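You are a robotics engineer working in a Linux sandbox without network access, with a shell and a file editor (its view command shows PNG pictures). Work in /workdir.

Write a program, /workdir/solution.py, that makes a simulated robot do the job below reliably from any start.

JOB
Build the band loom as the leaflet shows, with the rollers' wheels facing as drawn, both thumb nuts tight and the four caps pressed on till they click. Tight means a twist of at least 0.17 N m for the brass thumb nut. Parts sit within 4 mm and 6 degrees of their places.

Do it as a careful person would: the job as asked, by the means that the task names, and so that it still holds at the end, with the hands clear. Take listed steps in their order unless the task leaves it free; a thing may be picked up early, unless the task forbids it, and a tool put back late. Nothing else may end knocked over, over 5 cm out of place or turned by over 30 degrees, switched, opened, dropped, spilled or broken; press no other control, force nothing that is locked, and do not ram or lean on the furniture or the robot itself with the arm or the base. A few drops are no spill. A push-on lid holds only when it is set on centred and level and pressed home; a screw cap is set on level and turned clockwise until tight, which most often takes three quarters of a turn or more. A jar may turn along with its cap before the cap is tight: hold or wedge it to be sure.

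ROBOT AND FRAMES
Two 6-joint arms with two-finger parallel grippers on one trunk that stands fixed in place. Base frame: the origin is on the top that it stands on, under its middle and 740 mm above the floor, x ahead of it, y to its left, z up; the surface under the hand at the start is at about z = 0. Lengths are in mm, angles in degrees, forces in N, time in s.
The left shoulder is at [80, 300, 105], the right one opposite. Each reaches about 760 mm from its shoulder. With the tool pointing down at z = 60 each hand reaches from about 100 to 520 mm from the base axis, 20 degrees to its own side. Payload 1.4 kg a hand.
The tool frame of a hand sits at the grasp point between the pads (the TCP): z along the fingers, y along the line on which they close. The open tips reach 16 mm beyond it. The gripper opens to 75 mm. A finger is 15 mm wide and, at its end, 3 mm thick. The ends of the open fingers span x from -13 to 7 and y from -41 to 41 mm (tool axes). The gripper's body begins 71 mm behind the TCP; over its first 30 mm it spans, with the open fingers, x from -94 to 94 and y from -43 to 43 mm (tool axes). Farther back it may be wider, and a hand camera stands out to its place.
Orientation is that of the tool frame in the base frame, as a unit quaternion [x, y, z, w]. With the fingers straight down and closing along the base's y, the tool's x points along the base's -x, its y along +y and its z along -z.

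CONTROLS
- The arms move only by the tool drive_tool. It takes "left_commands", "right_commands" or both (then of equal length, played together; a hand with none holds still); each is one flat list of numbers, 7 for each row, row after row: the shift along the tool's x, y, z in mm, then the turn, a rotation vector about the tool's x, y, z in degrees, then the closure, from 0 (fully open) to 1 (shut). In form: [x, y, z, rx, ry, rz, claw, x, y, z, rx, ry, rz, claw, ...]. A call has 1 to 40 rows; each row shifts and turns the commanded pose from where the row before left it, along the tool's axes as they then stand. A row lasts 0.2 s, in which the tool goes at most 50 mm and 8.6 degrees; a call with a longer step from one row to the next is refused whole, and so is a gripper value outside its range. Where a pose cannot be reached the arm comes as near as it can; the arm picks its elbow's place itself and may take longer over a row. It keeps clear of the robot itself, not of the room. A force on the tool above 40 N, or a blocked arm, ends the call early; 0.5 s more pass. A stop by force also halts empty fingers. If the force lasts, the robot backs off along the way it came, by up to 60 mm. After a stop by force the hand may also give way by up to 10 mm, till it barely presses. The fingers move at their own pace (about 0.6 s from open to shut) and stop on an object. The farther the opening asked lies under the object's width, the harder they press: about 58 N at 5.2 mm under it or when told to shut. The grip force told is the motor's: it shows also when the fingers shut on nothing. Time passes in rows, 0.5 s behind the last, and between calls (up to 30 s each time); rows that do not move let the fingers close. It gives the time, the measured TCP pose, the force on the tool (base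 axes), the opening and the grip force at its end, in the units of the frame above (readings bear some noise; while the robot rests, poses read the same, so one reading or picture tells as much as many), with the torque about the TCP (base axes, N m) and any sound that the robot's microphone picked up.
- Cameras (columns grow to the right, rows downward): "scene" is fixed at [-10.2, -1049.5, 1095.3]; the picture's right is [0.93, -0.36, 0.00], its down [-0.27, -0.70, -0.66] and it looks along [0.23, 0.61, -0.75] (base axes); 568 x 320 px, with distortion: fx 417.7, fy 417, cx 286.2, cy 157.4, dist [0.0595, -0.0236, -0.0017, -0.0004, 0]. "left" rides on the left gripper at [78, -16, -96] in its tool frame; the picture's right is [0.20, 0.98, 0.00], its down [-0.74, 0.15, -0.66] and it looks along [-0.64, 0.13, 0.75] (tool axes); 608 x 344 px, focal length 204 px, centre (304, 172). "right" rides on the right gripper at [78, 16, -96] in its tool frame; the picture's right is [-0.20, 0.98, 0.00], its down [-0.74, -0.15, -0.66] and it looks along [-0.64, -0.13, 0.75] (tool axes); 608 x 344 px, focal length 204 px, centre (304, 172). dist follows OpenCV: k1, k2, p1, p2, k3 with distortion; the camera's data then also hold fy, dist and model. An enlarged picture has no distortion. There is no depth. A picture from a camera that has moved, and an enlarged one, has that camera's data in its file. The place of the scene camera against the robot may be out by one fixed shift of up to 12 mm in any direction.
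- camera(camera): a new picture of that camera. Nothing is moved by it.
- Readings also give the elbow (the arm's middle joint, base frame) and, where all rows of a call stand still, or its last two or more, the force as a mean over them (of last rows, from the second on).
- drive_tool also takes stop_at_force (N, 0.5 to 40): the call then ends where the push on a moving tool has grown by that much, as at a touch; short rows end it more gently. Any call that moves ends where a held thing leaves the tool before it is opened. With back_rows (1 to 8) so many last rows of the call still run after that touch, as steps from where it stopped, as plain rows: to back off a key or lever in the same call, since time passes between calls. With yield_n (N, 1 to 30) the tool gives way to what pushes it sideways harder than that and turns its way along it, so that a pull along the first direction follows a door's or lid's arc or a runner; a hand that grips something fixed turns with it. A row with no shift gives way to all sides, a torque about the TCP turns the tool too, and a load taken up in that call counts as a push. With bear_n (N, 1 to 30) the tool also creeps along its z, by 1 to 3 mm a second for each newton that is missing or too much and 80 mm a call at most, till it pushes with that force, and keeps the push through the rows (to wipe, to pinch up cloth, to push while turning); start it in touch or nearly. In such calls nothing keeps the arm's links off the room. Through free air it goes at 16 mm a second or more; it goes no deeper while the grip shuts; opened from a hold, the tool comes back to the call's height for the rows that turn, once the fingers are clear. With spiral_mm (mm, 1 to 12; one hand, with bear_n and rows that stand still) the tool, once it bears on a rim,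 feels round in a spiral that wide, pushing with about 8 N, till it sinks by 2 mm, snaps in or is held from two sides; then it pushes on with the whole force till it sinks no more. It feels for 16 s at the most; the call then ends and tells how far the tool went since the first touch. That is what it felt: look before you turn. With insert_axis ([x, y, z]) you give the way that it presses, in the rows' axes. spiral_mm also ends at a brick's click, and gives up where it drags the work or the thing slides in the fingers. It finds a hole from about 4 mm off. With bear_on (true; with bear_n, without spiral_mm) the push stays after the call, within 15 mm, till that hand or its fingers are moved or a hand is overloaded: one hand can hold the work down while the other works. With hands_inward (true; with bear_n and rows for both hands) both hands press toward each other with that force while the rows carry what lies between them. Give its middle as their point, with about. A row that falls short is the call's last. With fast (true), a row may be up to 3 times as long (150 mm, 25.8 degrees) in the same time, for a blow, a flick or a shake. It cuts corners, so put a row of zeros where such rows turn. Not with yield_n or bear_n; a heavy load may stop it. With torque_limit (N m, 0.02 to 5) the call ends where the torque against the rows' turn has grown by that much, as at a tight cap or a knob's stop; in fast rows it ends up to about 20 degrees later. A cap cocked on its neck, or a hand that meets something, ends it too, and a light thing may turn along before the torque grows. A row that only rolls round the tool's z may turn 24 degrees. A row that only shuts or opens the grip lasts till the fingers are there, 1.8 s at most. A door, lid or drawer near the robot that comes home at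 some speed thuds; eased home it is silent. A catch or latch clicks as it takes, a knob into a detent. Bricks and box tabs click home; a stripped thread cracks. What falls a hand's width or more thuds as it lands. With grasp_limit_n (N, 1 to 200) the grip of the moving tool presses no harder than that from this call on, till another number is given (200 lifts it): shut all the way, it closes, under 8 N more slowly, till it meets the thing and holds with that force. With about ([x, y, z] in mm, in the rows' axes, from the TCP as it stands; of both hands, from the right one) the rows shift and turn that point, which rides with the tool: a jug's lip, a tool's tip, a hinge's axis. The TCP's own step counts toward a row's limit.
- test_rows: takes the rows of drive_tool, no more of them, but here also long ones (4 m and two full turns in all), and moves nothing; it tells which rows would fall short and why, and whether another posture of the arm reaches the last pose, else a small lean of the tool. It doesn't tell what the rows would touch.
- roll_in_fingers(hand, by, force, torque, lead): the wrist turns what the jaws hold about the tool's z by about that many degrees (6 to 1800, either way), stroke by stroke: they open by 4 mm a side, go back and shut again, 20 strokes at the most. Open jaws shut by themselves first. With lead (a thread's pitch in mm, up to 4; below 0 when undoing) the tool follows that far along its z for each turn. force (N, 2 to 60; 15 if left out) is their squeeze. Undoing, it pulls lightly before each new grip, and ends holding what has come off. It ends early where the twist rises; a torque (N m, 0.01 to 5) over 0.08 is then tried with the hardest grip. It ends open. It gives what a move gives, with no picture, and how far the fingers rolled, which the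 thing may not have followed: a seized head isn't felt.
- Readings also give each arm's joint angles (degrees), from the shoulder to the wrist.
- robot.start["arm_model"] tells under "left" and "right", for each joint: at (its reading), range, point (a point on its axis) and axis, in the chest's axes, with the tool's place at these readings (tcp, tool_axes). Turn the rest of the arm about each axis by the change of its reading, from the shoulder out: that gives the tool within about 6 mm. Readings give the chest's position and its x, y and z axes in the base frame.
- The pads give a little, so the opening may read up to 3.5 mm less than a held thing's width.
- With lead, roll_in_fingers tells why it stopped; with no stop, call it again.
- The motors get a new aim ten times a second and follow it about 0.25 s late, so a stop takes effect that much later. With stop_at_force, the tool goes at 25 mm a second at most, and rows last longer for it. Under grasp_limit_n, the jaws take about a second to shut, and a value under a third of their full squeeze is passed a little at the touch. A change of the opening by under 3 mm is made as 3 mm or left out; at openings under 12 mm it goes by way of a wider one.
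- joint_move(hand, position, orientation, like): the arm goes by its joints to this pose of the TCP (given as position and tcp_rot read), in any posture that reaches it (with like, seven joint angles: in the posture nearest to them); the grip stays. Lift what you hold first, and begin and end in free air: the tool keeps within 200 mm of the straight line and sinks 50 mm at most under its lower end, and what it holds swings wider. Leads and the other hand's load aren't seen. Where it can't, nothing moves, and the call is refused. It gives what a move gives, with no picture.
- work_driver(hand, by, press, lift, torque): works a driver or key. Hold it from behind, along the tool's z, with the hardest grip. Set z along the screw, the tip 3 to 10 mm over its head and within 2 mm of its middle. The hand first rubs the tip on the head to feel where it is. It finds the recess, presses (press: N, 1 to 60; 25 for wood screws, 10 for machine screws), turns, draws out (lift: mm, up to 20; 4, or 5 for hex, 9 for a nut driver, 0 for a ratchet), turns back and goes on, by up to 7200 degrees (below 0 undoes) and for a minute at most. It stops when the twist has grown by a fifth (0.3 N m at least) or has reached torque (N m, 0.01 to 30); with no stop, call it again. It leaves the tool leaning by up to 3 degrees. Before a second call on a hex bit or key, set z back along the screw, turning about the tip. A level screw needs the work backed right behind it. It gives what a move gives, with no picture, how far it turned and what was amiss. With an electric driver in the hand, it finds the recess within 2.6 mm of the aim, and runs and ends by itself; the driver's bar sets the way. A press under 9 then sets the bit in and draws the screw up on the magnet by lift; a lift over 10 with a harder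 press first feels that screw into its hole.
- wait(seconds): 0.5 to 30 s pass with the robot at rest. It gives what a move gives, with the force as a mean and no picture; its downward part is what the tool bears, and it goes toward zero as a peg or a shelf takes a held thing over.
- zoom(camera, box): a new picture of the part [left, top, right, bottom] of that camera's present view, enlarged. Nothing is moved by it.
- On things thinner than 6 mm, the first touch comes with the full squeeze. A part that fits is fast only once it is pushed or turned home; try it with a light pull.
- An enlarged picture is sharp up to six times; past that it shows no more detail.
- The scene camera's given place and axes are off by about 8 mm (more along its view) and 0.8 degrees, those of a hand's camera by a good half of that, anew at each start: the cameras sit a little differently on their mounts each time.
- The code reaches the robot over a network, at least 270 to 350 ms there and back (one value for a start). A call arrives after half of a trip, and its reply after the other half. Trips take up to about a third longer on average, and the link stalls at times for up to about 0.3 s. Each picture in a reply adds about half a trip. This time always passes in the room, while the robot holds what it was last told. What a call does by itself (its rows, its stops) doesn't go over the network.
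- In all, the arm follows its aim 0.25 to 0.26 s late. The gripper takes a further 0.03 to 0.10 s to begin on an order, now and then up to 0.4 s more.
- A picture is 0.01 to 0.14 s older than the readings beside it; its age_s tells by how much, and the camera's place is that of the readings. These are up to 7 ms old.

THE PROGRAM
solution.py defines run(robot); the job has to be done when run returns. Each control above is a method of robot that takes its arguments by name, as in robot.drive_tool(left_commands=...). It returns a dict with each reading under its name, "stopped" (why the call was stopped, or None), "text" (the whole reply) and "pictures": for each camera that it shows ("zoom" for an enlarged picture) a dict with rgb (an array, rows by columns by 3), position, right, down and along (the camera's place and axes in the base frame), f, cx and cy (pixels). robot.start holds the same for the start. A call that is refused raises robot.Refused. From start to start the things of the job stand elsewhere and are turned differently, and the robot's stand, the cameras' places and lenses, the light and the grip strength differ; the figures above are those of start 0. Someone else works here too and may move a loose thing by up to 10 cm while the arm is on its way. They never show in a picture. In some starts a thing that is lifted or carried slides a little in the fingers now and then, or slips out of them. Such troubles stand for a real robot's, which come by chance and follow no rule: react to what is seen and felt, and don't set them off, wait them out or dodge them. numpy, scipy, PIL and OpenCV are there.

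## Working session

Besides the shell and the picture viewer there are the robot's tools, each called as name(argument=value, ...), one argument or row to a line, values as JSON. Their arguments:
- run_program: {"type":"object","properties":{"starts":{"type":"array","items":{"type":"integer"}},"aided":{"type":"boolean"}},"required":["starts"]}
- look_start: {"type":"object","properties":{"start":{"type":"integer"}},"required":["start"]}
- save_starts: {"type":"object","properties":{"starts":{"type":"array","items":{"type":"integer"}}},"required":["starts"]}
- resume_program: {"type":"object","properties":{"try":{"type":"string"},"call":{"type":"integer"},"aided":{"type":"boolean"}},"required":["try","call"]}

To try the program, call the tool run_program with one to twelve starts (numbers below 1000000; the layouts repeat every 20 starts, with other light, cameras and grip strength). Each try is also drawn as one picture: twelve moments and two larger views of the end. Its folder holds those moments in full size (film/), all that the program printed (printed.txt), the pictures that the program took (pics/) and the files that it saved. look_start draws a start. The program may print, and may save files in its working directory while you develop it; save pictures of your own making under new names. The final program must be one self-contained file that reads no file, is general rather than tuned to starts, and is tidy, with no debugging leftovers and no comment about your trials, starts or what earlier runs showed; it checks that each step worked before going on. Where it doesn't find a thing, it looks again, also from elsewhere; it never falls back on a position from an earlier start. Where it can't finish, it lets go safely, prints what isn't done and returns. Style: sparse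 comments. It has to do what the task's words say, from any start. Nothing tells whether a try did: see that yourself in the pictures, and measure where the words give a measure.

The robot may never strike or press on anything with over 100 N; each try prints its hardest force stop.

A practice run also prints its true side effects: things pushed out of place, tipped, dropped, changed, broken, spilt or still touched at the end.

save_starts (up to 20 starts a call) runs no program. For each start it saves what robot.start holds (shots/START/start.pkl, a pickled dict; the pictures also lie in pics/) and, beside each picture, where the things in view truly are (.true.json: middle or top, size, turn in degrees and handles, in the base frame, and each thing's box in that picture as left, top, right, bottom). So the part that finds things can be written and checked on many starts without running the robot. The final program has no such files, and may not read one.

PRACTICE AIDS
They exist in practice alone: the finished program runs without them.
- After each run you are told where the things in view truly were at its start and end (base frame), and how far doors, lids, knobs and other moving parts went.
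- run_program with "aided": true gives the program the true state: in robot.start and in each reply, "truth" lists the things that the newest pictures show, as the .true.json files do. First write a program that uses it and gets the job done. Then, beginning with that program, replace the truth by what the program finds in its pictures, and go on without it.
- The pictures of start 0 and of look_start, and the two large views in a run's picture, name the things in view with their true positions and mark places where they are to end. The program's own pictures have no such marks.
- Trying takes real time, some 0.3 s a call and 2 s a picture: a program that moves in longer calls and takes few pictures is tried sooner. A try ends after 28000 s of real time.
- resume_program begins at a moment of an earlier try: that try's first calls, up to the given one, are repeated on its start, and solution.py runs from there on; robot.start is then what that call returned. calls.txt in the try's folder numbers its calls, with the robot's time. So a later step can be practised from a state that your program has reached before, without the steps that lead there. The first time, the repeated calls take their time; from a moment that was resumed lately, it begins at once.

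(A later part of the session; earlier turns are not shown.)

```bash
cd /workdir; cat src/i_job.py
```

```text
class Step:
    """A step of the leaflet. The part begins to go in at entry above its place, is in below inside, and is aimed depth under it."""

    def __init__(self, kind, place, entry, inside=6, depth=8):
        self.kind, self.goal, self.entry, self.inside, self.depth = kind, pose(place), entry, inside, depth
        self.part, self.done = None, False


def leaflet():
    return [Step(BAR, (-66, 0, 70.7), 21, 2.5),
            *[Step(NUT, (*at, 81.5), 9.8, 8.2, 1) for at in STUDS],
            *[Step(POST, (*at, 53.3), 16.7) for at in POST_SLOTS],
            Step(GREEN, (-135, 0, 65.3), 49, 4), Step(RED, (135, 0, 65.3), 49, 4),
            *[Step(CAP, (*at, 100.1), 8.7, 5.6, 2) for at in POST_SLOTS],
            Step(COMB, (*COMB_SLOT, 45.6), 17.4), Step(PACK, (*CARD_SLOT, 35.6), 17.4)]


class Builder(Handler):
    """Works through the leaflet and puts right what goes wrong on the way."""
    TIGHT = 0.5  # N m as read; about 0.1 of that is the wrist's own friction

    def __init__(self, robot):
        super().__init__(robot)
        self.steps, self.step, self.latest = leaflet(), None, None

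    def turn(self, hand, T, axis, first, last, **options):
        """Swings the tool clockwise about an upright axis; it is at T where the angle is zero."""
        angles = np.linspace(first, last, 1 + int(np.ceil(abs(last - first) / 7)))[1:]
        hand.follow([hand.angles(flat(*axis, -a) @ pose(-axis) @ T) for a in angles], turn=7.8, **options)

    def screw_stroke(self, hand, T, axis, span, seating):
        """One stroke on the held nut: (how far it turned, whether it is tight). The push keeps the base from turning along."""
        turned = 0
        if not seating:
            try:
                self.turn(hand, T, axis, 0, span, push=3, torque_limit=0.35)
                return span, False
            except Stopped as stop:
                log("stop", stop)
                return np.clip(wrap(yaw_of(T @ inv(hand.tool)) - span / 2) + span / 2, 0, span), False
        while turned < span:
            turned += 10
            self.turn(hand, T, axis, turned - 10, turned, push=13)
            log("  twist", turned, hand.torque, (hand.cmd - hand.q)[5], hand.force)
            if hand.torque[2] > self.TIGHT and (hand.cmd - hand.q)[5] * hand.side < -2.2:
                return turned, True
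        return turned, False

    def start_nut(self, step, stroke, span):
        """Gives the nut that the hand has put on its stud its first turn, and leaves it there."""
        hand, part = stroke.hand, step.part
        part.goal = shifted(step.goal, stroke.height() * Z)
        self.screw_stroke(hand, shifted(stroke.T, stroke.height() * Z), (stroke.T @ hand.in_tool)[:3, 3], span, False)
        self.let_go(hand, hand.hold)

    def screw(self, step):
        """Turns the nut down its stud till it is tight."""
        part, heights, turned = step.part, [], np.inf
        grip, span, yaw = Planner(self, part, step).turning_grip(self.hands)
        log("turning", grip.hand.name, 180 - tilt_of(grip.pose), span, yaw)
        if span < 30:
            raise Trouble("the nut is out of reach")
        hand, T = grip.hand, flat(*self.place_of(part)[:3, 3], yaw) @ grip.pose
        self.park(self.hands[hand is self.left])
        self.travel(hand, hand.angles(backed(T, grip.stand_off)), 44)
        self.sight_fitted(hand, part)
        hand.line(shifted(flat(*self.place_of(part)[:3, 3], yaw) @ grip.pose, 5 * Z))
        for _ in range(4500 // span):
            hand.sync()
            measured, seen = self.sight_fitted(hand, part)
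            heights.append(measured[2, 3] - step.goal[2, 3])
            if norm((measured - step.goal)[:2, 3]) > 3 or len(heights) * span > 900 and heights[-1] > 5.6:
                part.pose, part.goal = seen, None
                raise Trouble("the nut has not taken the thread")
            part.goal, axis = shifted(step.goal, heights[-1] * Z), seen[:3, 3]
            T = flat(*axis, yaw) @ grip.pose
            hand.settle(T, 1.2, 1.0, 3)
            hand.set_opening(0)
            if not hand.holds(25):
                raise Trouble("the fingers missed the nut")
            turned, tight = self.screw_stroke(hand, T, axis, span, heights[-1] < (1.8 if turned < span else span / 360 + 0.2))
            if tight:
                return self.let_go(hand, grip)
            hand.relax()
            hand.set_opening(44)
            self.turn(hand, shifted(T, 5 * Z), axis, turned, 0)
        raise Trouble("the nut does not get tight")

    def fetch(self, step):
        """Takes a part for this step in a grip that can build it in, if need be by way of the table."""
        for _ in range(4):
            loose = [p for p in self.parts if p.kind is step.kind and p.goal is None and not p.lost]
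            loose.sort(key=lambda p: (p is not step.part, apply(inv(self.base), p.pose[:3, 3])[0]))
            for part in loose:
                planner = Planner(self, part, step)
                grip, T, final = planner.choose(planner.grips(part.pose))
                if grip:
                    break
            else:
                for part in loose:
                    part.lost = True
                raise Trouble(f"no {step.kind.name} is within reach")
            step.part, goal = part, inv(self.base) @ T
            self.pick(part, grip)
            if final:
                return grip.hand, goal, planner
            self.set_down(grip.hand, T)
        raise Trouble(f"no good grip on the {step.kind.name}")

    def make_room(self):
        """Moves those caps to a free spot that the posts and rollers would wall in."""
        for part in [p for p in self.parts if p.kind is CAP and not p.lost]:
            step = max((s for s in self.steps if s.kind is CAP), key=lambda s: gap(self.base @ s.goal, part.pose)[0])
            later = Planner(self, part, step, [(s.kind.shape, self.base @ s.goal) for s in self.steps
                                               if s.kind in (POST, GREEN, RED, CAP) and s is not step])
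            merit = max([grip.merit for grip in later.grips(part.pose) if not grip.askew], default=-np.inf)
            grips = Planner(self, part, step).grips(part.pose) if merit < -6 else []
            log("room", part.pose[:3, 3], merit, grips and grips[0].merit)
            if grips and grips[0].merit > merit + 3:
                grip, T, _ = later.choose(grips, False)
                if grip:
                    self.pick(part, grip)
                    self.set_down(grip.hand, T)

    def put_in(self, step):
        hand, goal, planner = self.fetch(step)
        part, stroke = step.part, self.insert(hand, goal, step)
        if step.kind is NUT:
            tilt = 8 * round(np.degrees(np.arcsin(hand.hold.pose[2, 0])) / 8)
            return self.start_nut(step, stroke, planner.sweep(hand, tilt, planner.rise)[0])
        part.goal = goal
        self.let_go(hand, hand.hold)
        self.check(hand, step)

    def check(self, hand, step):
        """Makes sure that the step's part sits as it should; if not, it counts as loose again."""
        part, goal = step.part, step.part.goal
        measured, seen = self.sight_fitted(hand, part)
        if step.kind is CAP:
            sits = any(hand.clicked for hand in self.hands)
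        elif step.kind is NUT:
            sits = norm((measured - goal)[:2, 3]) < 3
        else:
            sits = norm((measured - goal)[:2, 3]) < 3 and (measured - goal)[2, 3] < 3 and gap(measured, goal)[1] < 4.5
        if not sits:
            part.pose, part.goal = seen, None
            raise Trouble(f"the {part.kind.name} does not sit right")

    def work(self, step):
        if step.kind is POST and not any(s.done for s in self.steps if s.kind is POST):
            self.make_room()
        if not step.part or step.part.goal is None:
            self.put_in(step)
        if step.kind is NUT:
            self.screw(step)
        step.done = True

    def nearest_hands(self, part):
        """Gives one hand after the other, the nearer first, with the other one out of the way."""
        for hand in sorted(self.hands, key=lambda hand: -hand.side * (part.pose[1, 3] + 40)):
            self.park(self.hands[hand is self.left])
            yield hand

    def found_in_place(self, step):
        """Whether the step's lost part has ended up at its place, be it right or askew."""
        part, place, hand = step.part, self.base @ step.goal, next(self.nearest_hands(step.part))
        if norm((place - part.pose)[:2, 3]) > 40:
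            return False
        self.go_see(hand, part.kind.top(place))
        part.goal, part.lost = step.goal, False
        with contextlib.suppress(Trouble):
            self.check(hand, step)
        return not part.lost

    def find(self, part):
        """Looks for a lost part, first round the place where it was last known."""
        centre = part.pose[:3, 3] * (1, 1, 0)
        for radius in (120, 240, 900):
            cells = np.r_[TABLE, centre + grid((-100, 100), (-100, 100), 25, 10)]
            cells = cells[norm((cells - centre)[:, :2]) < radius]
            for hand in self.nearest_hands(part):
                views, cells = self.survey(hand, cells, 4)
                found = self.detect(part.kind, views, part.kind.rests) or self.comb_through(part.kind, views, centre, min(radius, 300))
                if found:
                    part.pose = self.inspect(hand, part.kind, found[0]) if len(part.kind.rests) > 1 else found[0]
                    part.lost = False
                    return self.fence()
        raise Trouble(f"the {part.kind.name} is lost")

    def free_hand(self, hand):
        """Draws a hand clear. It keeps hold only of a part that is still loose."""
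        part = hand.load
        if part and part.kind is CAP and hand.clicked:
            part.goal = self.step.goal
        if part and part.goal is None and not hand.holds(hand.hold.width):
            part.pose, part.lost, hand.load = hand.tool @ hand.in_tool, True, None
        hand.relax()
        if hand.load and part.goal is None:
            hand.line(shifted(hand.tool, np.clip(135 - self.load_points(hand)[:, 2].min(), 10, 60) * Z))
        elif hand.tool[2, 3] < 150 and abs(hand.q - PARKED).max() > 3:
            hand.load = None
            hand.set_opening(min(75, hand.opening + 16) if hand.claw == 1 else hand.opening)
            hand.line(backed(hand.tool, 30))

    def put_away(self, hand):
        """Sets the held part down on a free spot; by feel if it can't be seen how it sits in the fingers."""
        part = hand.load
        planner = Planner(self, part, self.step)
        with contextlib.suppress(Trouble):
            self.sight_load(hand.look(self.load_points(hand)))
            grip = Grip(hand, part.kind, inv(hand.in_tool), hand.hold.width)
            for T in itertools.chain(*planner.stations()):
                place = planner.direct([grip], T, False)[2]
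                if place is not None:
                    return self.set_down(hand, place)
        self.free_hand(hand)
        if hand.load:
            spot = min(planner.free_spots(), key=lambda spot: norm(spot - hand.chain.foot))
            T = flat(*spot[:2], 18, yaw_of(hand.tool) - 180) @ pose(R=DOWN)
            self.travel(hand, hand.angles(shifted(T, 110 * Z)))
            with contextlib.suppress(Stopped):
                hand.line(T, stop_at_force=14)
            part.pose, part.lost = hand.tool @ hand.in_tool, True
            self.let_go(hand, hand.hold)

    def recover(self, trouble):
        """Frees both hands and finds what has gone astray."""
        for hand in self.hands:
            self.free_hand(hand)
        if isinstance(trouble, BaseMoved):
            hand = self.left if self.left.load else self.right
            self.park(self.hands[hand is self.left])
            self.find_base(hand)
        for hand in self.hands:
            if hand.load:
                self.put_away(hand)
        for part in [p for p in self.parts if p.lost and (p.kind is self.step.kind or p is self.latest)]:
            if not (part is self.step.part and self.found_in_place(self.step)):
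                self.find(part)
        for hand in self.hands:
            if hand.folded(hand.q):
                self.park(hand)

    def finish(self):
        """Lets go of everything and takes the hands away."""
        for hand in self.hands:
            with contextlib.suppress(Trouble):
                self.free_hand(hand)
                if hand.load:
                    self.put_away(hand)
            for _ in range(3):
                with contextlib.suppress(Trouble):
                    self.park(hand)

    def build(self):
        for step in [step for step in self.steps if not step.done]:
            self.step, trouble = step, None
            for _ in range(8):
                try:
                    if trouble:
                        self.recover(trouble)
                    self.work(step)
                    log("DONE", step.kind.name)
                    log("checkpoint", self, self.steps)
                    break
                except Trouble as error:
                    log("TROUBLE", error)
                    log("checkpoint", self, self.steps)
                    trouble = error
            else:
                raise trouble


def run(robot):
    builder = Builder(robot)
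    try:
        builder.start_up()
        log("checkpoint", builder, builder.steps)
        builder.build()
    except Trouble as trouble:
        print("Stopped:", trouble)
    builder.finish()
    missing = [step.kind.name for step in builder.steps if not step.done]
    print("Not done: " + ", ".join(missing) if missing else "The loom is built.")
```

```bash
cd /workdir; cat tools/l.sh; ls runs/034_start4 | head -20; tools/l.sh 034_start4 100 340 "sight|  sink|off|steer" | cut -c1-200 | head -80
```

```text
#!/bin/bash
# l.sh RUN FROM TO [exclude-regex]
awk -v a=$2 -v b=$3 '$1>=a && $1<=b' /workdir/runs/$1/log.txt | grep -v -E "^[0-9]+ (${4:-xxx})" | tr -s ' '
c1125.pkl
c117.pkl
c1257.pkl
c1294.pkl
c1344.pkl
c1412.pkl
c1452.pkl
c1492.pkl
c1583.pkl
c1661.pkl
c1701.pkl
c1740.pkl
c176.pkl
c1901.pkl
c1980.pkl
c242.pkl
c296.pkl
c331.pkl
c507.pkl
c516.pkl
100 load 0.99 75 [-0. 0.05 -0.06 -0.01 0.24 0.03]
103 load 1.0 75 [ 0.03 0.03 -0.09 -0.01 -0.02 -0.01]
106 load 1.0 75 [ 0.01 -0. -0.01 -0.01 0.02 0. ]
112 load 0.96 53 [-0.03 0. -0.01 0. 0.04 0. ]
112 sunk 0.23 [0. 0. 0.] [-0.03 0.51 0. ] [0. 0. 0.]
117 fitted bar 1.0 72 [-66.37 0.07 70.41 0.09 0.4 179.99]
117 DONE bar
170 plan nut [ 229. -369. 5.] ('right', 'final', -12.7, 24, 25)
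176 part nut 0.99 67 0.98 [ -1.36 0.35 0.36 -28.85 -3.21 0.17]
176 TROUBLE the nut lies otherwise than planned
227 plan nut [ 229. -370. 5.] ('right', array([150., 0.]), -16.8, 5, 25)
232 part nut 0.99 69 0.98 [ 0.54 -0.48 0.14 -0.32 1.33 -1.9 ]
236 part nut 1.0 68 0.98 [ 0.14 -0.05 0.33 -0.34 0.48 -0.38]
242 settled (np.float64(4.8837805233452505), np.float64(1.07413103605039))
242 TROUBLE the fingers can't get round the nut
291 plan nut [ 229. -370. 6.] ('right', array([150., 0.]), -17.5, 21, 25)
296 part nut 0.95 44 0.92 [-1.55 -0.93 -0.48 -3.85 15.07 10.64]
296 TROUBLE the nut lies otherwise than planned
316 plan nut [ 230. -371. 6.] ('right', array([150., 0.]), -19.2, 27, 25)
321 part nut 0.95 42 0.97 [-0.62 0.16 -1.66 -0.24 -0.63 0.77]
325 part nut 0.92 39 0.98 [-0.01 -0.65 -0.2 0.03 -0.22 0.12]
331 settled (np.float64(6.672264061436101), np.float64(0.77556580778879))
331 TROUBLE the fingers can't get round the nut
```

```bash
cd /workdir; cat src/g_plan.py
```

```text
# Where the pads may take each kind of part: their middle, the line they close on, the width there and a cost.
HOLDS = {
    BAR: [((0, y, z), axis, width, abs(y) / 8) for y in (0, -16, 16, -32, 32) for z, axis, width in ((3, X, 22), (0, Z, 12))],
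    NUT: [(rot(Z, a) @ (0, y, 2.6), rot(Z, a) @ X, 25, abs(y)) for a in range(0, 180, 15) for y in (0, 3.5, -3.5)],
    POST: [((0, 0, 0), Y, 12, 0), ((0, 0, -8), X, 50, 3)],
    CAP: [((0, 0, 4), Y, 22, 0), ((0, 0, 4), X, 32, 1), ((0, 0, 13), X, 32, 6)],
    COMB: [((0, y, z), X, 8, abs(y) / 10 + (z - 5) / 15) for y in (0, -18, 18) for z in (5, 20)],
    PACK: [((0, 0, 8), Y, 12, 0), ((0, 0, 18), Y, 12, 1), ((0, 0, 8), X, 58, 6)],
    **{kind: [((0, y, 0), X, width, abs(y + 6) / 12) for y in (-6, -22, 10, 22)] for kind, width in ((GREEN, 26), (RED, 32))},
}
SKEWS = {BAR: (25, -25, 45, -45), CAP: (22, -22)}
FINGERTIP = block((-6, 7), (0,), (15.5,))


class Grip:
    """A hand's pose in the frame of the part that it holds. Closing askew, it first turns the part on the table."""

    def __init__(self, hand, kind, T, width, askew=None):
        self.hand, self.pose, self.width, self.merit = hand, T, width, 0.0
        self.askew, self.approach = askew is not None, T if askew is None else askew
        self.opening = min(75, width + 16 + 0.8 * gap(T, self.approach)[1])
        self.stand_off = 38 - apply(inv(T), kind.shape.corners())[:, 2].min()


def nut_grip(hand, tilt):
    return Grip(hand, NUT, backed(pose(2.6 * Z, rot(Y, tilt) @ DOWN), 12.4), 25)


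def tool_poses(kind, T, floor, skew):
    """The ways in which a tool may stand on a part at T with its tips over the floor: (cost, pose, width, pose askew)."""
    for centre, axis, width, cost in HOLDS[kind]:
        axis = T[:3, :3] @ axis
        if abs(axis[2]) > 0.25 or skew and (width != 22 or abs(centre[1]) > 20):
            continue
        down = axis * axis[2] - Z
        for y, tilt in itertools.product((axis, -axis), range(-56, 57, 8)):
            z = rot(y, tilt) @ down / norm(down)
            tool = pose(apply(T, centre), np.c_[np.cross(y, z), y, z])
            back = max(4, (apply(tool, FINGERTIP)[:, 2].min() - floor - 2) / z[2])
            askew = inv(T) @ backed(pose(tool[:3, 3], rot(Z, skew) @ tool[:3, :3]), back) if skew else None
            if back < 12.5:
                yield cost + abs(tilt) / 16 + (tilt / 32) ** 2 + abs(skew) / 3, inv(T) @ backed(tool, back), width, askew


class Planner:
    """Chooses the hand, the grip and, if one grip can't do it, a place to set the part down on the way."""

    def __init__(self, shop, part, step, coming=()):
        self.shop, self.part, self.kind = shop, part, part.kind
        self.goal, self.rise = shop.base @ step.goal, step.entry + 18
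        self.obstacles, self.sweeps = {hand: shop.obstacles(hand, part, True, coming) for hand in shop.hands}, {}

    def sweep(self, hand, tilt, rise):
        """How far a hand, tilted so, can turn the nut at the goal in one stroke, and the yaw at which it begins."""
        if (hand, tilt, rise) not in self.sweeps:
            grip, places = nut_grip(hand, tilt), [flat(*self.goal[:3, 3], -10 * k) for k in range(36)]
            free = [self.ease(grip, T, 8) > -3 for T in places] * 2 + [False]
            runs = sorted(((free.index(False, k) - k, k) for k in range(36) if free[k]), reverse=True)
            count, k = next((run for run in runs if self.ease(grip, places[run[1]], rise) > -3), (0, 0))
            self.sweeps[hand, tilt, rise] = min(200, 10 * count - 20), -10 * k
        return self.sweeps[hand, tilt, rise]

    def turning_grip(self, hands):
        """The grip that turns the nut best: (grip, span, yaw)."""
        hand, tilt = max(itertools.product(hands, (0, 8, 16, 24, -8, -16, -24)), key=lambda v: self.sweep(*v, 8)[0] - 3 * abs(v[1]))
        return nut_grip(hand, tilt), *self.sweep(hand, tilt, 8)

    def ease(self, grip, T, rise=24, least=-np.inf, graze=0):
        """Zero if the grip has all the room it wants at a part at T and up to rise above; less if it is tight, or -inf."""
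        hand, tool, obstacles = grip.hand, T @ grip.pose, self.obstacles[grip.hand]
        at = hand.arm.angles(tool)
        margin = hand.chain.margin(at)
        if margin >= 2:
            margin = min(margin, hand.chain.margin(hand.arm.angles(shifted(tool, rise * Z))))
        ease = -max(0, 9 - margin) * 0.6
        if margin < 2 or ease <= least:
            return -np.inf
        before = hand.arm.angles(hand.leaning(backed(tool, grip.stand_off)))
        if hand.chain.margin(before) < 1:
            return -np.inf
        points = gripper_points(round(grip.opening))
        tips = points[:, 2] > 5
        room = obstacles.clearance(hand, at, points[~tips])
        shut = gripper_points(round(grip.width))
        if room < 2.5:
            return -np.inf
        rub = max(0, 0.5 - obstacles.clearance(hand, at, np.r_[points[tips], shut[shut[:, 2] > -15]]))
        if rub > graze:
            return -np.inf
        room = min(room, obstacles.clearance(hand, before, gripper_points(75)))
        ease -= max(0, 8 - room) * 0.8 + 3 * hand.folded(at) + 3 * (rub + graze)
        if room < 2.5 or ease <= least:
            return -np.inf
        if hand.folded(at) and not hand.reaches([before, at, hand.arm.angles(hand.leaning(shifted(tool, 42 * Z)))]):
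            return -np.inf
        return ease

    def blindness(self, hand, tool, points):
        """The cost of other things hiding these points from the hand's camera."""
        return 12 * max(0, self.obstacles[hand].cover(tool @ hand.mount, points) - 0.25)

    def swings_free(self, grip, T):
        """Whether a part at T meets nothing as the fingers turn it."""
        things, turned = Obstacles(self.shop.things(self.part)), T @ grip.approach @ inv(grip.pose)
        corners = self.kind.shape.corners()
        return all(things.distance(apply(blend(T, turned, t), corners) + 2 * Z, table=False) > 1 for t in (0.5, 1))

    def grips(self, T, graze=0):
        """The grips for a part at T, the best first; askew ones if there is no good one, grazing ones if there is none."""
        found, bottom = [], apply(T, self.kind.shape.corners())[:, 2].min()
        floor = max(bottom, self.shop.floor(T[:3, 3]))
        T = shifted(T, min(floor - bottom, 5) * Z)
        for skew in (0, *SKEWS.get(self.kind, ())):
            for (cost, G, width, askew), hand in itertools.product(tool_poses(self.kind, T, min(floor, bottom + 5), skew), self.shop.hands):
                grip = Grip(hand, self.kind, G, width, askew)
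                cost += 3 * sum(other.hand is hand and max(gap(other.approach, grip.approach)) < 6 for other in self.part.tried)
                grip.merit = self.ease(grip, T @ grip.approach @ inv(G), graze=graze) - cost
                if grip.merit > -np.inf and (not skew or self.swings_free(grip, T)):
                    grip.merit -= self.blindness(hand, backed(T @ grip.approach, grip.stand_off - 8), self.kind.top(T))
                    found.append(grip)
            if not skew and any(grip.merit > -10 for grip in found):
                break
        return sorted(found, key=lambda grip: -grip.merit) if found or graze else self.grips(T, 2)

    def placing(self, grip, T, final, least=-np.inf):
        """The easiest way to set a gripped part at T or a pose that looks the same: (ease, pose)."""
        best = (least, None)
        if final and self.kind is NUT:
            tilt = 8 * round(np.degrees(np.arcsin(grip.pose[2, 0])) / 8)
            span, yaw = self.sweep(grip.hand, tilt, self.rise) if abs(tilt) <= 32 and grip.pose[2, 2] < 0 else (0, 0)
            yaw -= yaw_of(grip.pose @ inv(nut_grip(grip.hand, tilt).pose))
            return (span / 40 - 5, flat(*T[:3, 3], yaw)) if span > 50 else best
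        for twin in self.kind.twins:
            tool = T @ twin @ grip.pose
            if tool[2, 2] < -0.5 and abs(tool[2, 1]) < (0.15 if self.kind in (GREEN, RED) else 0.4):
                swing = gap(tool, self.part.pose @ grip.pose)[1] / 120 + (1 + tool[2, 2]) * 2
                ease = self.ease(grip, T @ twin, self.rise if final else 24, best[0] + swing) - swing
                if final and ease > best[0]:
                    lift = (self.rise - 14) * Z
                    ease -= self.blindness(grip.hand, shifted(tool, lift), self.kind.foot(shifted(T, lift)))
                best = max(best, (ease, T @ twin), key=lambda v: v[0])
        return best

    def direct(self, grips, T, final):
        """The best of these grips for carrying the part to T: (merit, grip, pose)."""
        best = (-np.inf, None, None)
        for grip in grips:
            if grip.merit > best[0]:
                ease, place = self.placing(grip, T, final, best[0] - grip.merit)
                if place is not None and grip.merit + ease > best[0]:
                    best = (grip.merit + ease, grip, place)
        return best

    def free_spots(self):
        """Clear places on the table, first those that both hands reach best."""
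        spots = grid((150, 450), (-260, 200), 20)
        ring = np.c_[circle(1, 16), np.zeros(16)] * np.ptp(self.kind.shape.corners(), axis=0).max() / 2
        rated = []
        for spot in spots:
            room = self.obstacles[self.shop.left].distance(spot + np.r_[ring, ring / 2] + 8 * Z, 45, False)
            near, far = sorted(norm(spot - hand.arm.foot[:3, 3] - hand.chain.foot) for hand in self.shop.hands)
            rated += [(2 * room - far, spot)] * bool(room > 15 and near > 215)
        return [spot for _, spot in peaks(rated, 60, 3)]

    def stations(self):
        """For each free spot, the poses in which the part may be set down there."""
        rests = self.kind.rests[:1] if tilt_of(self.part.pose) < 120 or self.kind is not CAP else self.kind.rests[1::2]
        for spot in self.free_spots():
            yield [flat(*spot, yaw) @ rest for rest in rests for yaw in range(0, 360, 30)
                   if yaw == 0 or self.kind is not NUT and (yaw < 180 or self.kind in (GREEN, RED) or rest[2, 2] < 0.5)]

    def choose(self, grips, final=True):
        """The first move toward the goal with one of these grips: (grip, where the part goes, whether that is the goal)."""
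        merit, grip, place = self.direct(grips if final else [], self.goal, True)
        best = (merit + (12 if self.kind is COMB else 5), grip, place, True)
        for poses in self.stations() if best[0] < 0 else ():
            for T in poses:
                merit, grip, place = self.direct(grips, T, False)
                if merit > best[0]:
                    onward = self.grips(T)
                    merit += self.direct(onward, self.goal, True)[0] if T[2, 2] > 0.5 else max([g.merit for g in onward], default=-np.inf)
                    best = max(best, (merit, grip, place, False), key=lambda v: v[0])
            if best[0] > -6:
                break
        log("plan", self.kind.name, self.part.pose[:3, 3].round(), best[1] and (best[1].hand.name, "final" if best[3] else best[2][:2, 3].round(), round(float(best[0]), 1), round(180 - tilt_of(best[1].pose)), best[1].width))
        return best[1:]
```

```bash
cd /workdir; tools/l.sh 034_start4 331 1010 "sight|  sink|off|steer|load|fitted|  twist|sunk" | cut -c1-160 | head -70; ls runs/034_start4/fits | head -5
```

```text
331 settled (np.float64(6.672264061436101), np.float64(0.77556580778879))
331 TROUBLE the fingers can't get round the nut
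347 plan nut [ 231. -372. 5.] None
347 plan nut [ 360. -543. 5.] ('right', 'final', 5.0, 0, 25)
351 part nut 0.99 69 0.99 [-2.27 -1.07 0.42 0.21 0.21 -0.01]
355 part nut 0.99 70 0.99 [ 0.73 -0.6 -0.04 0.19 0.18 -0. ]
361 settled (np.float64(0.9344481765904433), np.float64(0.1779446189374172))
362 shut 23.7 [ 0.12 -1. -0.2 -0.04 -0.09 -0.16]
385 turning right 0.0 200 -210
507 DONE nut
516 plan nut [ 231. -372. 5.] None
516 TROUBLE no nut is within reach
532 detect nut [(0.5, array([ 229., -370., 6.]))]
536 inspect [0.52, 0.53]
584 plan nut [ 229. -370. 6.] ('right', 'final', -13.0, 0, 25)
590 part nut 0.9 52 0.93 [ 0.33 -1.31 -0.66 -24.06 -9.58 0.03]
590 TROUBLE the nut lies otherwise than planned
630 plan nut [ 230. -370. 5.] ('right', 'final', -11.8, 16, 25)
636 part nut 0.98 56 0.94 [-1.61 0.11 2.22 -3.48 10.89 7.35]
636 TROUBLE the nut lies otherwise than planned
680 plan nut [ 229. -372. 7.] None
680 TROUBLE no nut is within reach
694 detect nut [(0.57, array([ 228., -369., 5.]))]
698 inspect [0.59, 0.46]
761 plan nut [ 230. -372. 7.] ('right', 'final', -11.8, 24, 25)
793 part nut 0.98 65 0.99 [ -0.45 2.29 -1.54 1.56 -26.32 0.19]
793 TROUBLE the nut lies otherwise than planned
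840 plan nut [ 229. -370. 5.] ('right', 'final', -10.5, 2, 25)
845 part nut 1.0 60 0.99 [-0.18 0.23 -0.61 -0.83 -0.25 -1.26]
849 part nut 0.99 68 0.98 [ 0.49 -0.45 0.59 -0.35 -0.25 -0.27]
855 settled (np.float64(4.1919848968593065), np.float64(1.0468847024965837))
855 TROUBLE the fingers can't get round the nut
901 plan nut [ 230. -370. 5.] ('right', 'final', -13.9, 2, 25)
908 part nut 1.0 65 0.99 [ 0.37 0.14 -0.32 -0.52 -0. -0.77]
912 part nut 1.0 66 0.98 [-0.02 -0.11 0.13 -0.12 -0.03 -0.09]
918 settled (np.float64(3.659526817514947), np.float64(0.8544324853419796))
918 TROUBLE the fingers can't get round the nut
963 plan nut [ 230. -370. 5.] ('right', 'final', -15.3, 10, 25)
968 part nut 1.0 62 0.95 [ 0. -0.12 0.11 -0.07 -0.09 -0.11]
972 part nut 0.97 66 0.98 [-0.15 -0.09 0.2 -0.02 -0.08 -0.02]
978 settled (np.float64(2.767820217084221), np.float64(0.6131284795967308))
979 shut 23.7 [ 2.71 5.32 -1.25 -1.67 0.38 0.17]
1002 turning right 0.0 200 -200
0082.jpg
0086.jpg
0095.jpg
0100.jpg
0103.jpg
```

```bash
cd /workdir; cat src/d_arm.py
```

```text
class Trouble(Exception):
    """A step did not work; the job looks again and tries anew."""


class Stopped(Trouble):
    """The robot ended a move early."""


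class Refusal(Trouble):
    """The robot did not take a call."""


class BaseMoved(Trouble):
    """The loom's base is not where it was last seen."""


class View:
    """Pictures from one place of a hand's camera, the most enlarged first."""

    def __init__(self, hand, pictures):
        self.hand, self.pictures, self.q, self.way = hand, pictures, hand.q, hand.way
        self.gripper = gripper_shape(round(hand.opening))

    @property
    def camera(self):
        return self.hand.arm.tool(self.q, self.way) @ self.hand.mount

    def outline(self, picture, solids, T):
        """The pixels that these solids cover, at the pose T in the camera's frame."""
        mask = np.zeros(picture.size[::-1], np.uint8)
        for _, corners in solids:
            P = apply(T, corners)
            if (P[:, 2] > 5).sum() > 2:
                pixels = np.clip(picture.project(P[P[:, 2] > 5]), -1e4, 1e4)
                cv2.fillConvexPoly(mask, cv2.convexHull(np.rint(pixels * 8).astype(np.int32)), 1, shift=3)
        return mask

    def blind(self, picture):
        """The pixels that the gripper covers, and the picture's rim."""
        mask = self.outline(picture, self.gripper.solids, inv(self.hand.mount))
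        mask[:2] = mask[-2:] = mask[:, :2] = mask[:, -2:] = 1
        return cv2.dilate(mask, np.ones((1 + 2 * int(picture.f / 90),) * 2)) > 0

    def toned(self, picture, tone):
        """The pixels whose redness, blueness and brightness lie within these bounds."""
        rgb = cv2.GaussianBlur(picture.rgb, (0, 0), 0.7) / self.hand.white + 0.02
        values = np.log(np.dstack([rgb[..., ::2] / rgb[..., 1:2], rgb.max(2)]))
        return cv2.inRange(values, *np.transpose(tone).astype(float)) > 0

    def hidden(self, things=()):
        """A test for points in the camera's frame that the fingers or these things cover."""
        mount, camera = self.hand.mount, self.camera
        covers = [(self.gripper, mount, 1.5)] + [(shape, inv(T) @ camera, 1.5) for shape, T in things]
        return lambda P: np.any([shape.hides(T[:3, 3], apply(T, P), grow) for shape, T, grow in covers], axis=0)


class Hand:
    """One arm. It keeps track of the commanded joint angles and leads them by the joints' friction."""
    FRICTION = np.array([0.22, 0.55, 0.55, 0.28, 0.44, 0.37])
    STIFFNESS = np.array([1400, 1400, 1400, 220, 250, 200])  # N mm for a degree

    def __init__(self, robot, name):
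        start = robot.start
        self.robot, self.name, self.side = robot, name, 1 if name == "left" else -1
        self.chain = Chain(start["arm_model"][name], np.array(start["chest position"]))
        self.arm = Kinematics(self.chain)
        self.q, self.way = np.delete(start[name + "_joint angles"], 2), np.zeros(6)
        self.clicked = False
        self.read(start)
        self.cmd, self.synced, self.claw = self.q, False, 0.0
        self.load = self.hold = self.in_tool = None
        self.mount = self.told_mount = inv(self.chain.fk(self.q)) @ camera_pose(start["pictures"][name])
        self.white = np.ones(3)

    @property
    def tool(self):
        return self.arm.tool(self.q, self.way)

    def pass_through(self, q):
        self.way, self.q = np.clip(self.way + (q - self.q) / 0.15, -1, 1), q

    def read(self, reply):
        told = np.delete(reply[self.name + "_joint angles"], 2)
        q = self.chain.ik(pose(reply[self.name + "_position"], self.chain.fk(told)[:3, :3]))
        self.pass_through(told if q is None or abs(q - told).max() > 1 else q)
        self.opening = reply[self.name + "_opening"]
        self.force, self.torque = (np.array(reply[self.name + k]) for k in ("_wrist_force", "_ft_torque"))

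    def call(self, control, **arguments):
        """Calls the robot and listens for a cap's click."""
        try:
            reply = getattr(self.robot, control)(**arguments)
        except self.robot.Refused as refusal:
            raise Refusal(str(refusal)) from None
        self.clicked |= bool(re.search(r"heard:.*(snap|click)", reply["text"]))
        return reply

    def sync(self):
        """Sets the robot's command, which creeps away over many rows, to the one kept here."""
        T = self.chain.fk(self.cmd)
        with contextlib.suppress(Refusal):
            self.read(self.call("joint_move", hand=self.name, position=T[:3, 3].tolist(), like=np.insert(self.cmd, 2, 0).tolist(),
                                orientation=Rotation.from_matrix(T[:3, :3]).as_quat().tolist()))
            self.synced = True

    def steps(self, commands):
        """The robot's rows for these commanded joint angles."""
        poses, claw = [self.chain.fk(q) for q in (self.cmd, *commands)], float(np.clip(self.claw, 0, 1))
        return {self.name + "_commands": [v for A, B in zip(poses, poses[1:]) for v in (*untwist(inv(A) @ B).round(4).tolist(), claw)]}

    def folded(self, q):
        """Whether the hand comes so near its own shoulder that it may meet the arm."""
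        return q[2] > 126 + 0.6 * max(0, 65 - q[3])

    def reaches(self, path):
        """Asks the robot, where there is doubt, whether the arm stays clear of itself along this path."""
        count = max(2, 30 // len(path))
        rows = [q + np.array((0, -1.5, 1.2, 0, 0, 0)) * min(1, norm(q - self.q) / 15)
                for a, b in zip(path, path[1:]) for q in np.linspace(a, b, count + 1)[1:]]
        if not any(self.folded(q) for q in (path[0], *rows)):
            return True
        text = self.call("test_rows", **self.steps([*np.linspace(self.cmd, path[0], 9)[1:], *rows]))["text"]
        short = re.search(r"fall short: row ([\d, ]+)", text)
        return not short or max(map(int, re.findall(r"\d+", short[1]))) <= 8 + (norm(path[0] - self.q) < 1)

    def send(self, commands, **options):
        """Plays commanded joint angles, one set a row."""
        for first in range(0, len(commands), 40):
            batch, lag = commands[first:first + 40], self.q
            reply = self.call("drive_tool", **self.steps(batch), **options)
            for q in batch[:-1] if not reply["stopped"] else ():
                lag = np.clip(lag, q - self.FRICTION, q + self.FRICTION)
                self.pass_through(lag)
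            self.read(reply)
            self.cmd = batch[-1]
            if reply["stopped"] or "out of reach" in reply["text"]:
                self.cmd, self.synced = self.q, "now the measured one" in reply["text"]
                raise Stopped(reply["stopped"] or "out of reach")

    def rows(self, path, step, turn=7.0):
        """Joint angles along a path, no more than step mm and turn degrees apart."""
        rows = []
        for a, b in zip(path, path[1:]):
            poses = [self.chain.fk(a + (b - a) * t) for t in np.linspace(0, 1, 5)]
            far, angle = 4 * np.max([gap(A, B) for A, B in zip(poses, poses[1:])], axis=0)
            count = int(np.ceil(max(far / step, angle / turn, abs(b - a).max() / (1.3 * turn), 0.01)))
            rows += [a + (b - a) * (k + 1) / count for k in range(count)]
        return rows

    def led(self, rows):
        """The commands that make the joints follow these rows in spite of their friction."""
        commands, last, lead = [], self.q, np.clip(self.cmd - self.q, -self.FRICTION, self.FRICTION)
        for q in rows:
            moving = abs(q - last) > 0.04
            lead, last = np.where(moving, np.sign(q - last) * self.FRICTION, lead), np.where(moving, q, last)
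            commands.append(last + lead)
        return commands

    def bearing(self, q):
        """How far the command must lie beyond each joint for a push of one newton straight down."""
        return -np.degrees(self.chain.fk(q)[2, :3] @ self.chain.jacobian(q)[:3]) / self.STIFFNESS

    def follow(self, path, step=36.0, opening=None, turn=6.0, push=0, **options):
        if not self.synced:
            self.sync()
        commands = [q + push * self.bearing(q) if push else q for q in self.led(self.rows([self.q, *path], step, turn))]
        if opening is not None:
            self.claw = 1 - opening / 75
        self.send(self.rows([self.cmd, commands[0]], 46, 8.3) + commands[1:], **options)

    def leaning(self, T):
        """T, leant outward about the TCP as far as the stop of the wrist and the arm's length ask."""
        across = np.cross(T[:3, 3] - self.chain.foot, Z)
        for _ in range(8):
            q = self.arm.angles(T)
            lean = 3 if q is None or q[2] < 26 else 0.6 * (q[3] - 86)
            if lean < 0.18:
                break
            T = pose(T[:3, 3], rot(across / norm(across), lean) @ T[:3, :3])
        return T

    def angles(self, T):
        T = self.leaning(T)
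        q = self.arm.angles(T, self.way)
        if self.chain.margin(q) < -3:
            raise Trouble("out of reach")
        return self.arm.angles(T, np.clip(self.way + (q - self.q) / 0.15, -1, 1))

    def line(self, T, step=12.0, **options):
        """Moves the true tool straight to T."""
        start = self.tool
        count = int(np.ceil(max(gap(start, T)[0] / min(step, 20), gap(start, T)[1] / 5, 0.01)))
        self.follow([self.angles(blend(start, T, (k + 1) / count)) for k in range(count)], step * 1.3, **options)

    def lead_to(self, goal):
        """How far the commands must lie beyond these angles to bring the resting joints there."""
        error, lag = goal - self.q, self.cmd - self.q
        seen = np.clip(abs(lag), 0.6 * self.FRICTION, 2.2 * self.FRICTION)
        lead = np.sign(error) * np.where(lag * error > 0, seen, np.minimum(seen, self.FRICTION))
        return np.where(abs(error) > 0.025, lead, 0.8 * lag - error)

    def settle(self, T, mm=0.6, degrees=0.4, tries=4):
        """Corrects the free tool till it rests at T."""
        for _ in range(tries):
            far, angle = gap(self.tool, T)
            if far < mm and angle < degrees:
                return True
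            goal = self.angles(T)
            wrist = np.r_[0, 0, 0, (abs(goal - self.q) < degrees / 3)[3:]].astype(bool)
            goal = np.where(wrist, self.q, goal)
            J = self.chain.jacobian(goal)[:3, :3]
            goal[:3] += np.linalg.solve(J, (inv(self.arm.tool(goal, self.way)) @ T)[:3, 3] * wrist.any())
            q = goal + self.lead_to(goal)
            self.send(self.rows([self.cmd, q], 12) + [q])
        return gap(self.tool, T)[0] < mm

    def relax(self):
        """Takes the push off whatever the tool bears on."""
        if self.synced:
            self.send(self.rows([self.cmd, self.q], 6) + [self.q])
        else:
            self.sync()

    def set_opening(self, opening):
        self.claw = 1 - opening / 75
        self.send([self.cmd])

    def holds(self, width):
        return -4 < self.opening - width < 2.5

    def slide(self):
        """How far the held part could slide down and still be held."""
        top = apply(self.tool @ self.in_tool, self.load.kind.shape.corners())[:, 2].max()
        return np.clip(top - self.tool[2, 3] + 4, 0, 40) * (self.load.kind in (POST, COMB, PACK))

    def frame(self, points):
        """The box of the camera's picture round these points, if that is worth enlarging."""
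        P = apply(inv(self.tool @ self.mount), points)
        pixels = P[:, :2] / np.maximum(P[:, 2:], 10) * FOCAL + PICTURE / 2
        low, high = np.clip(pixels.min(0), 0, PICTURE), np.clip(pixels.max(0), 0, PICTURE)
        size = PICTURE * np.clip(((high - low + 16) / PICTURE).max(), 0.2, 1)
        corner = np.clip((low + high - size) / 2, 0, PICTURE - size)
        return [int(v) for v in (*corner, *(corner + size))] if size[0] < 0.8 * PICTURE[0] else None

    def look(self, points=None):
        """Takes the whole picture and an enlarged one round these points; anew if the hand moved in between."""
        box = None if points is None else self.frame(points)
        for _ in range(3):
            data = [self.call("zoom", camera=self.name, box=box)["pictures"]["zoom"]] if box else []
            data.append(self.call("camera", camera=self.name)["pictures"][self.name])
            if gap(camera_pose(data[0]), camera_pose(data[-1]))[0] < 0.5:
                break
        q = self.chain.ik(camera_pose(data[-1]) @ inv(self.told_mount))
        if q is not None and abs(q - self.q).max() < 5:
            self.pass_through(q)
        return View(self, [Picture(d) for d in data])

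    def fit_mount(self):
        """Finds how the camera truly sits, from the outline of the open fingers."""
        view = self.look(apply(self.tool, block((6,), (-55, 55), (15, -40))))
        spread = adjoint(self.told_mount) @ np.diag([2.5, 2.7, 5, 0.3, 0.3, 0.3])
        fit = Fit(view.pictures, finger_edges(self.opening), inv(self.told_mount), spread)
        if fit.score > 0.6:
            self.mount = inv(fit.pose)
        return fit.score > 0.6


class Obstacles:
    """Convex solids in the world, and the clearance that an arm has from them."""

    def __init__(self, things):
        planes, boxes = [], []
        for shape, T in things:
            for faces, corners in shape.solids:
                normal, corners = faces[:, :3] @ T[:3, :3].T, apply(T, corners)
                planes.append(np.c_[normal, faces[:, 3] - normal @ T[:3, 3]])
                boxes.append((corners.min(0), corners.max(0)))
        self.planes, self.boxes = planes, np.array(boxes)

    def distance(self, points, limit=25.0, table=True):
        least = min(limit, points[:, 2].min()) if table else limit
        near = (self.boxes[:, 0] < points.max(0) + limit) & (self.boxes[:, 1] > points.min(0) - limit)
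        for k in np.flatnonzero(near.all(1)):
            outside = np.maximum(self.boxes[k, 0] - points, points - self.boxes[k, 1]).max(1)
            close = outside < least
            if close.any():
                faces = (points[close] @ self.planes[k][:, :3].T + self.planes[k][:, 3]).max(1)
                least = min(least, np.maximum(faces, outside[close]).min())
        return least

    def cover(self, camera, points):
        """The share of these points that the solids hide from a camera at this pose."""
        ends = np.r_[points, [camera[:3, 3]]]
        near = (self.boxes[:, 0] < ends.max(0)) & (self.boxes[:, 1] > ends.min(0))
        return blocked([self.planes[k] for k in np.flatnonzero(near.all(1))], camera[:3, 3], points).mean()

    def clearance(self, hand, q, points):
        """points ride with the tool; the forearm and wrist are added as a row of balls."""
        joints, T = hand.chain.frames(q + hand.arm.zero)
        joints = apply(hand.arm.foot, joints)
        balls = np.r_[np.linspace(joints[2], joints[3], 5), joints[4:5]]
        return min(self.distance(apply(hand.arm.foot @ T @ hand.arm.seat, points)), self.distance(balls, 70) - 45)

    def along(self, hand, path, points, wanted, give_up):
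        """By how much a path falls short of the wanted clearance, which narrows toward tight ends."""
        rows = [path[0]] + hand.rows(path, 14, 4)
        ends = [self.clearance(hand, q, points) - 1.5 for q in (path[0], path[-1])]
        worst = 0.0
        for k in sorted(range(len(rows)), key=lambda k: k % 4):
            need = min(wanted, ends[0] + 2 * k, ends[1] + 2 * (len(rows) - 1 - k))
            room = self.clearance(hand, rows[k], points)
            worst = max(worst, need - room if room > min(3, *ends) else wanted)
            if worst >= give_up:
                break
        return worst

    def route(self, hand, start, goal, points, wanted=16.0):
        """A joint path that lifts the hand, and swerves, as far as needed."""
        best = (np.inf, None)
        for path in itertools.islice(detours(hand, start, goal), 400):
            short = self.along(hand, path, points, wanted, min(best[0], wanted))
            if short < min(best[0], wanted) and not hand.reaches(path):
                continue
            if short <= 0:
                return path
            best = min(best, (short, path), key=lambda v: v[0])
        if best[0] > wanted - 6:
            raise Trouble("no free way")
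        return best[1]


def detours(hand, start, goal):
    """Joint paths from start to goal, the plainest first."""
    random, back = np.random.default_rng(0), np.eye(6)[1]
    for a, b in sorted(itertools.product((0, 6, 13, 22, 34), repeat=2), key=lambda ab: sum(ab) + 0.1 * max(ab)):
        yield [start] + [start - a * back] * (a > 0) + [goal - b * back] * (b > 0) + [goal]
    lifted = [[hand.arm.angles(hand.leaning(shifted(hand.arm.tool(q), h * Z))) for h in (10, 40, 80)] for q in (start, goal)]
    while True:
        a, b = (poses[random.integers(3)] for poses in lifted)
        a, b = (end if hand.chain.margin(q) < 1 else q for q, end in ((a, start), (b, goal)))
        via = a + (b - a) * random.beta(0.6, 0.6, 6) + random.normal((0, -8, 0, -8, 0, 0), (8, 12, 12, 15, 8, 20))
        if hand.chain.margin(via) > 3:
            yield [start, a, via, b, goal]
```

```bash
cd /workdir; cat tools/fits.py; python3 tools/fits.py 034_start4 3 176 232 236 296 590 636 793 849 972; cat src/e_find.py
```

```text
import sys,glob,cv2,numpy as np
sys.path.insert(0,'/workdir/tools'); from sheet import sheet
run=sorted(glob.glob('/workdir/runs/'+sys.argv[1]+'*'))[0]; wide='w' in sys.argv[2]
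ims=[cv2.imread('%s/fits/%04d.jpg'%(run,int(n))) for n in sys.argv[3:]]
sheet([i if wide else np.ascontiguousarray(i[:,:608]) for i in ims],int(sys.argv[2].strip('w')),'/workdir/view/s.png',1.0,sys.argv[3:])
class Kind:
    """A sort of thing: its shape, its colour, which of its solids bear that, and how it may rest."""

    def __init__(self, name, shape, tone, rests=(), painted=slice(None), twins=(), plain=1.0):
        self.name, self.shape, self.tone, self.plain = name, shape, tone, plain
        self.painted, self.twins = shape.solids[painted], [np.eye(4)] + [pose(R=R) for R in twins]
        self.yaws = np.arange(0, 360, 12) if len(twins) > 3 and not rests else np.arange(0, 180, 90 if len(twins) > 3 else 12)
        self.mark = np.concatenate([corners for _, corners in self.painted]).mean(0)
        self.rests = [pose(-Z * (shape.corners() @ R[2]).min(), R) for R in (np.eye(3), *rests)]

    def top(self, T):
        corners = apply(T, self.shape.corners())
        return corners[corners[:, 2] > T[2, 3]]

    def foot(self, T):
        corners = apply(T, self.shape.corners())
        return corners[corners[:, 2] < corners[:, 2].min() + 6]


HALF_TURNS = [rot(axis, 180) for axis in (Z, X, Y)]
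ROUND = {name: [rot(axis, a) for a in range(15, 360, 15)] for name, axis in (("y", Y), ("z", Z))}
BLUE, WOOD = ((-0.55, -0.08), (0.03, 0.5), (-1.6, 0.2)), ((0.09, 0.34), (-0.62, -0.19), (-1.1, 0.6))
BASE = base_shape()
RACK = Kind("rack", tray_shape(170), BLUE, painted=slice(1))
BOARD = Kind("board", tray_shape(160), BLUE, painted=slice(1))
BAR = Kind("bar", bar_shape(), ((0.11, 0.38), (-0.33, 0.0), (-1.5, -0.25)), [rot(Y, 90)], twins=HALF_TURNS)
NUT = Kind("nut", nut_shape(), ((0.06, 0.4), (-2.5, -0.62), (-1.3, 0.7)), [rot(X, 180)], twins=ROUND["z"])
POST = Kind("post", post_shape(), WOOD, [rot(X, 90)], twins=HALF_TURNS[:1], plain=0.0)
GREEN = Kind("green roller", roller_shape(False), ((-1.5, -0.28), (-1.1, -0.2), (-2, 0.5)), (), slice(1), ROUND["y"])
RED = Kind("red roller", roller_shape(True), ((0.55, 2.5), (-0.45, 0.3), (-1.5, 0.7)), (), slice(1), ROUND["y"], 0.5)
CAP = Kind("cap", cap_shape(), ((-0.2, 0.2), (-0.4, 0.2), (-5, -0.65)),
           [rot(X, 90), rot(X, 180), rot(Y, 90)], twins=HALF_TURNS[:1])
COMB = Kind("comb", comb_shape(), ((-0.1, 0.11), (-0.22, 0.08), (-0.6, 1)), [rot(Y, 90)], twins=HALF_TURNS[:1], plain=0.0)
PACK = Kind("card pack", pack_shape(), ((0.3, 0.8), (-1.4, -0.42), (-1, 0.7)), [rot(X, 90)], twins=HALF_TURNS[:1])


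def colour_match(view, kind, T, covers=()):
    """How well the kind's colour fills its outline at T (camera frame) and stops there; and the share in sight."""
    picture = view.pictures[0]
    toned, free = view.toned(picture, kind.tone), ~view.blind(picture)
    eye, mark = view.camera[:3, 3], apply(view.camera @ T, kind.mark)
    for shape, place in covers:
        nearer = [(planes, corners) for planes, corners in shape.solids if apply(place, corners)[:, 2].max() > mark[2]
                  and norm(apply(place, corners.mean(0)) - eye) < norm(mark - eye)]
        free &= view.outline(picture, nearer, inv(view.camera) @ place) == 0
    inside = view.outline(picture, kind.painted, T)
    size = int(np.clip(2.0 * picture.f / max(T[2, 3], 50), 1, 8))
    core = cv2.erode(inside, np.ones((size + 1,) * 2)) > 0
    ring = cv2.dilate(inside, np.ones((6 * size + 1,) * 2)) > cv2.dilate(inside, np.ones((2 * size + 1,) * 2))
    if (core & free).sum() < 12 or not (ring & free).any():
        return 0.0, 0.0
    whole = cv2.contourArea(cv2.convexHull(picture.project(apply(T, np.concatenate([c for _, c in kind.painted]))).astype("f")))
    return toned[core & free].mean() - kind.plain * toned[ring & free].mean(), min(1, (free & (inside > 0)).sum() / whole)


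def resting_spread(T, shift, turn, lift=2.0, tip=1.0):
    """How far off the pose of a thing that lies on something level may be."""
    return adjoint(pose(R=T[:3, :3].T)) @ np.diag([shift, shift, lift, tip, tip, turn])


def fit_lying(view, kind, T, shift, turn, covers):
    """Fits a part that lies at about T; a small one may lean steeply on something."""
    def fit_from(T, lift, tip):
        return Fit(view.pictures, kind.shape, inv(view.camera) @ T, resting_spread(T, shift, turn, lift, tip), view.hidden(covers))

    level = fit_from(T, 2, 1)
    steep = [pose(T[:3, 3] + 2 * Z, rot((*axis, 0), 25) @ T[:3, :3]) for axis in circle(1, 6) if kind in (NUT, CAP) and level.score < 0.9]
    leaning = max((fit_from(guess, 3, 6) for guess in (T, *steep)), key=lambda fit: fit.score)
    return leaning if leaning.score > level.score + 0.08 else level


def spots(view, kind, height):
    """Places at this height where the picture shows a patch of the kind's colour and about its size."""
    picture, camera = view.pictures[-1], view.camera
    mask = (view.toned(picture, kind.tone) & ~view.blind(picture)).astype(np.uint8)
    mask = cv2.morphologyEx(cv2.morphologyEx(mask, cv2.MORPH_CLOSE, np.ones((3, 3))), cv2.MORPH_OPEN, np.ones((2, 2)))
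    _, _, stats, middles = cv2.connectedComponentsWithStats(mask)
    sizes = np.sort(np.ptp(np.concatenate([corners for _, corners in kind.painted]), axis=0))
    for area, ray in zip(stats[1:, 4], picture.rays(middles[1:]) @ camera[:3, :3].T if len(stats) > 1 else ()):
        if ray[2] < -0.4 * norm(ray):
            depth = (height - camera[2, 3]) / ray[2]
            area *= (depth / picture.f) ** 2 / norm(ray)
            if 0.35 * sizes[0] * sizes[2] < area < 2.6 * sizes[1] * sizes[2] and depth * norm(ray) < 520:
                yield camera[:3, 3] + depth * ray


def match(view, kind, rest, place, reach, covers, yaws):
    """The best fit of a thing that rests so, with its mark near this place: (score, pose)."""
    picture, camera, best = view.pictures[-1], view.camera, (0.0, None)
    centred = shifted(rest, -apply(rest, kind.mark) * (1, 1, 0))
    slack = 2 if reach < 30 else 3
    step = slack * norm(place - camera[:3, 3]) / picture.f
    places = grid(place[0] + np.array([-reach, reach]), place[1] + np.array([-reach, reach]), step, place[2])
    for _, spot, yaw in peaks(picture.sweep(camera, kind.shape, centred, places, yaws, slack, view.blind(picture)), 2 * step, 2):
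        T = flat(*spot, yaw) @ centred
        fit = Fit(view.pictures, kind.shape, inv(camera) @ T, resting_spread(T, step, 0.5 * (yaws[1] - yaws[0])), view.hidden(covers))
        colour, share = colour_match(view, kind, fit.pose, covers)
        best = max(best, (fit.score * colour * min(1, share / 0.7), camera @ fit.pose), key=lambda v: v[0])
    return best


def colour_votes(views, tone, points):
    """For each point, how many views show it with this colour, and how many show it at all."""
    yes, all_ = np.zeros(len(points)), np.zeros(len(points))
    for view in views:
        picture, P = view.pictures[-1], apply(inv(view.camera), points)
        u, v = np.clip(np.rint(picture.project(P)), 0, picture.size - 1).astype(int).T
        seen = ~view.blind(picture)[v, u] & (P[:, 2] > 30) & (view.camera[2, 3] - points[:, 2] > 0.4 * norm(P))
        yes += seen & view.toned(picture, tone)[v, u]
        all_ += seen
    return yes, all_


def find_trays(views):
    """The poses, up to a half turn, of the two largest blue rectangles of a tray's size."""
    xs, ys = np.arange(0, 750, 4.0), np.arange(-800, 650, 4.0)
    cells = block(xs, ys, (TRAY_FLOOR,))
    yes, all_ = colour_votes(views, BLUE, cells)
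    blue = (np.minimum(3 * yes, all_) / (all_ + 0.2) - 0.15 * (all_ > 0)).reshape(len(xs), -1).astype("f")
    patch, found = grid((-180, 180), (-180, 180), 4), []
    for yaw in range(0, 180, 2):
        edge = (abs(patch @ rot(Z, yaw))[:, :2] - (78.5, 141)).max(1)
        kernel = np.where(edge < 0, 1 + 2 * (edge > -12), -3 * (edge < 16)).reshape(91, 91) / (edge < 0).sum()
        score = cv2.filter2D(blue, -1, kernel, borderType=cv2.BORDER_CONSTANT)
        top = np.flatnonzero((score == cv2.dilate(score, np.ones((31, 31)))) & (score > 0.3))
        found += [(score.flat[k], cells[k] * (1, 1, 0), yaw) for k in top]
    log("trays", [(round(float(s), 2), p[:2], y) for s, p, y in peaks(found, 150, 3)])
    return [flat(*place, yaw) for _, place, yaw in peaks(found, 150, 2)]


def fit_in_views(views, shape, T, shift, turn):
    """Corrects the place of a large thing that stands on the table: (score, pose)."""
    steps, weights = [], []
    for view in views:
        fit = Fit(view.pictures, shape, inv(view.camera) @ T, resting_spread(T, shift, turn, 2, 0.5), view.hidden())
        if fit.count > 80 and norm(fit.pose[:3, 3]) < 450:
            steps.append((*untwist(inv(T) @ view.camera @ fit.pose)[[0, 1, 5]], fit.score))
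            weights.append(fit.count * fit.score ** 6)
    if not sum(weights):
        return 0.0, T
    x, y, yaw, score = np.average(steps, 0, weights)
    return score, T @ flat(x, y, 0, yaw)
```

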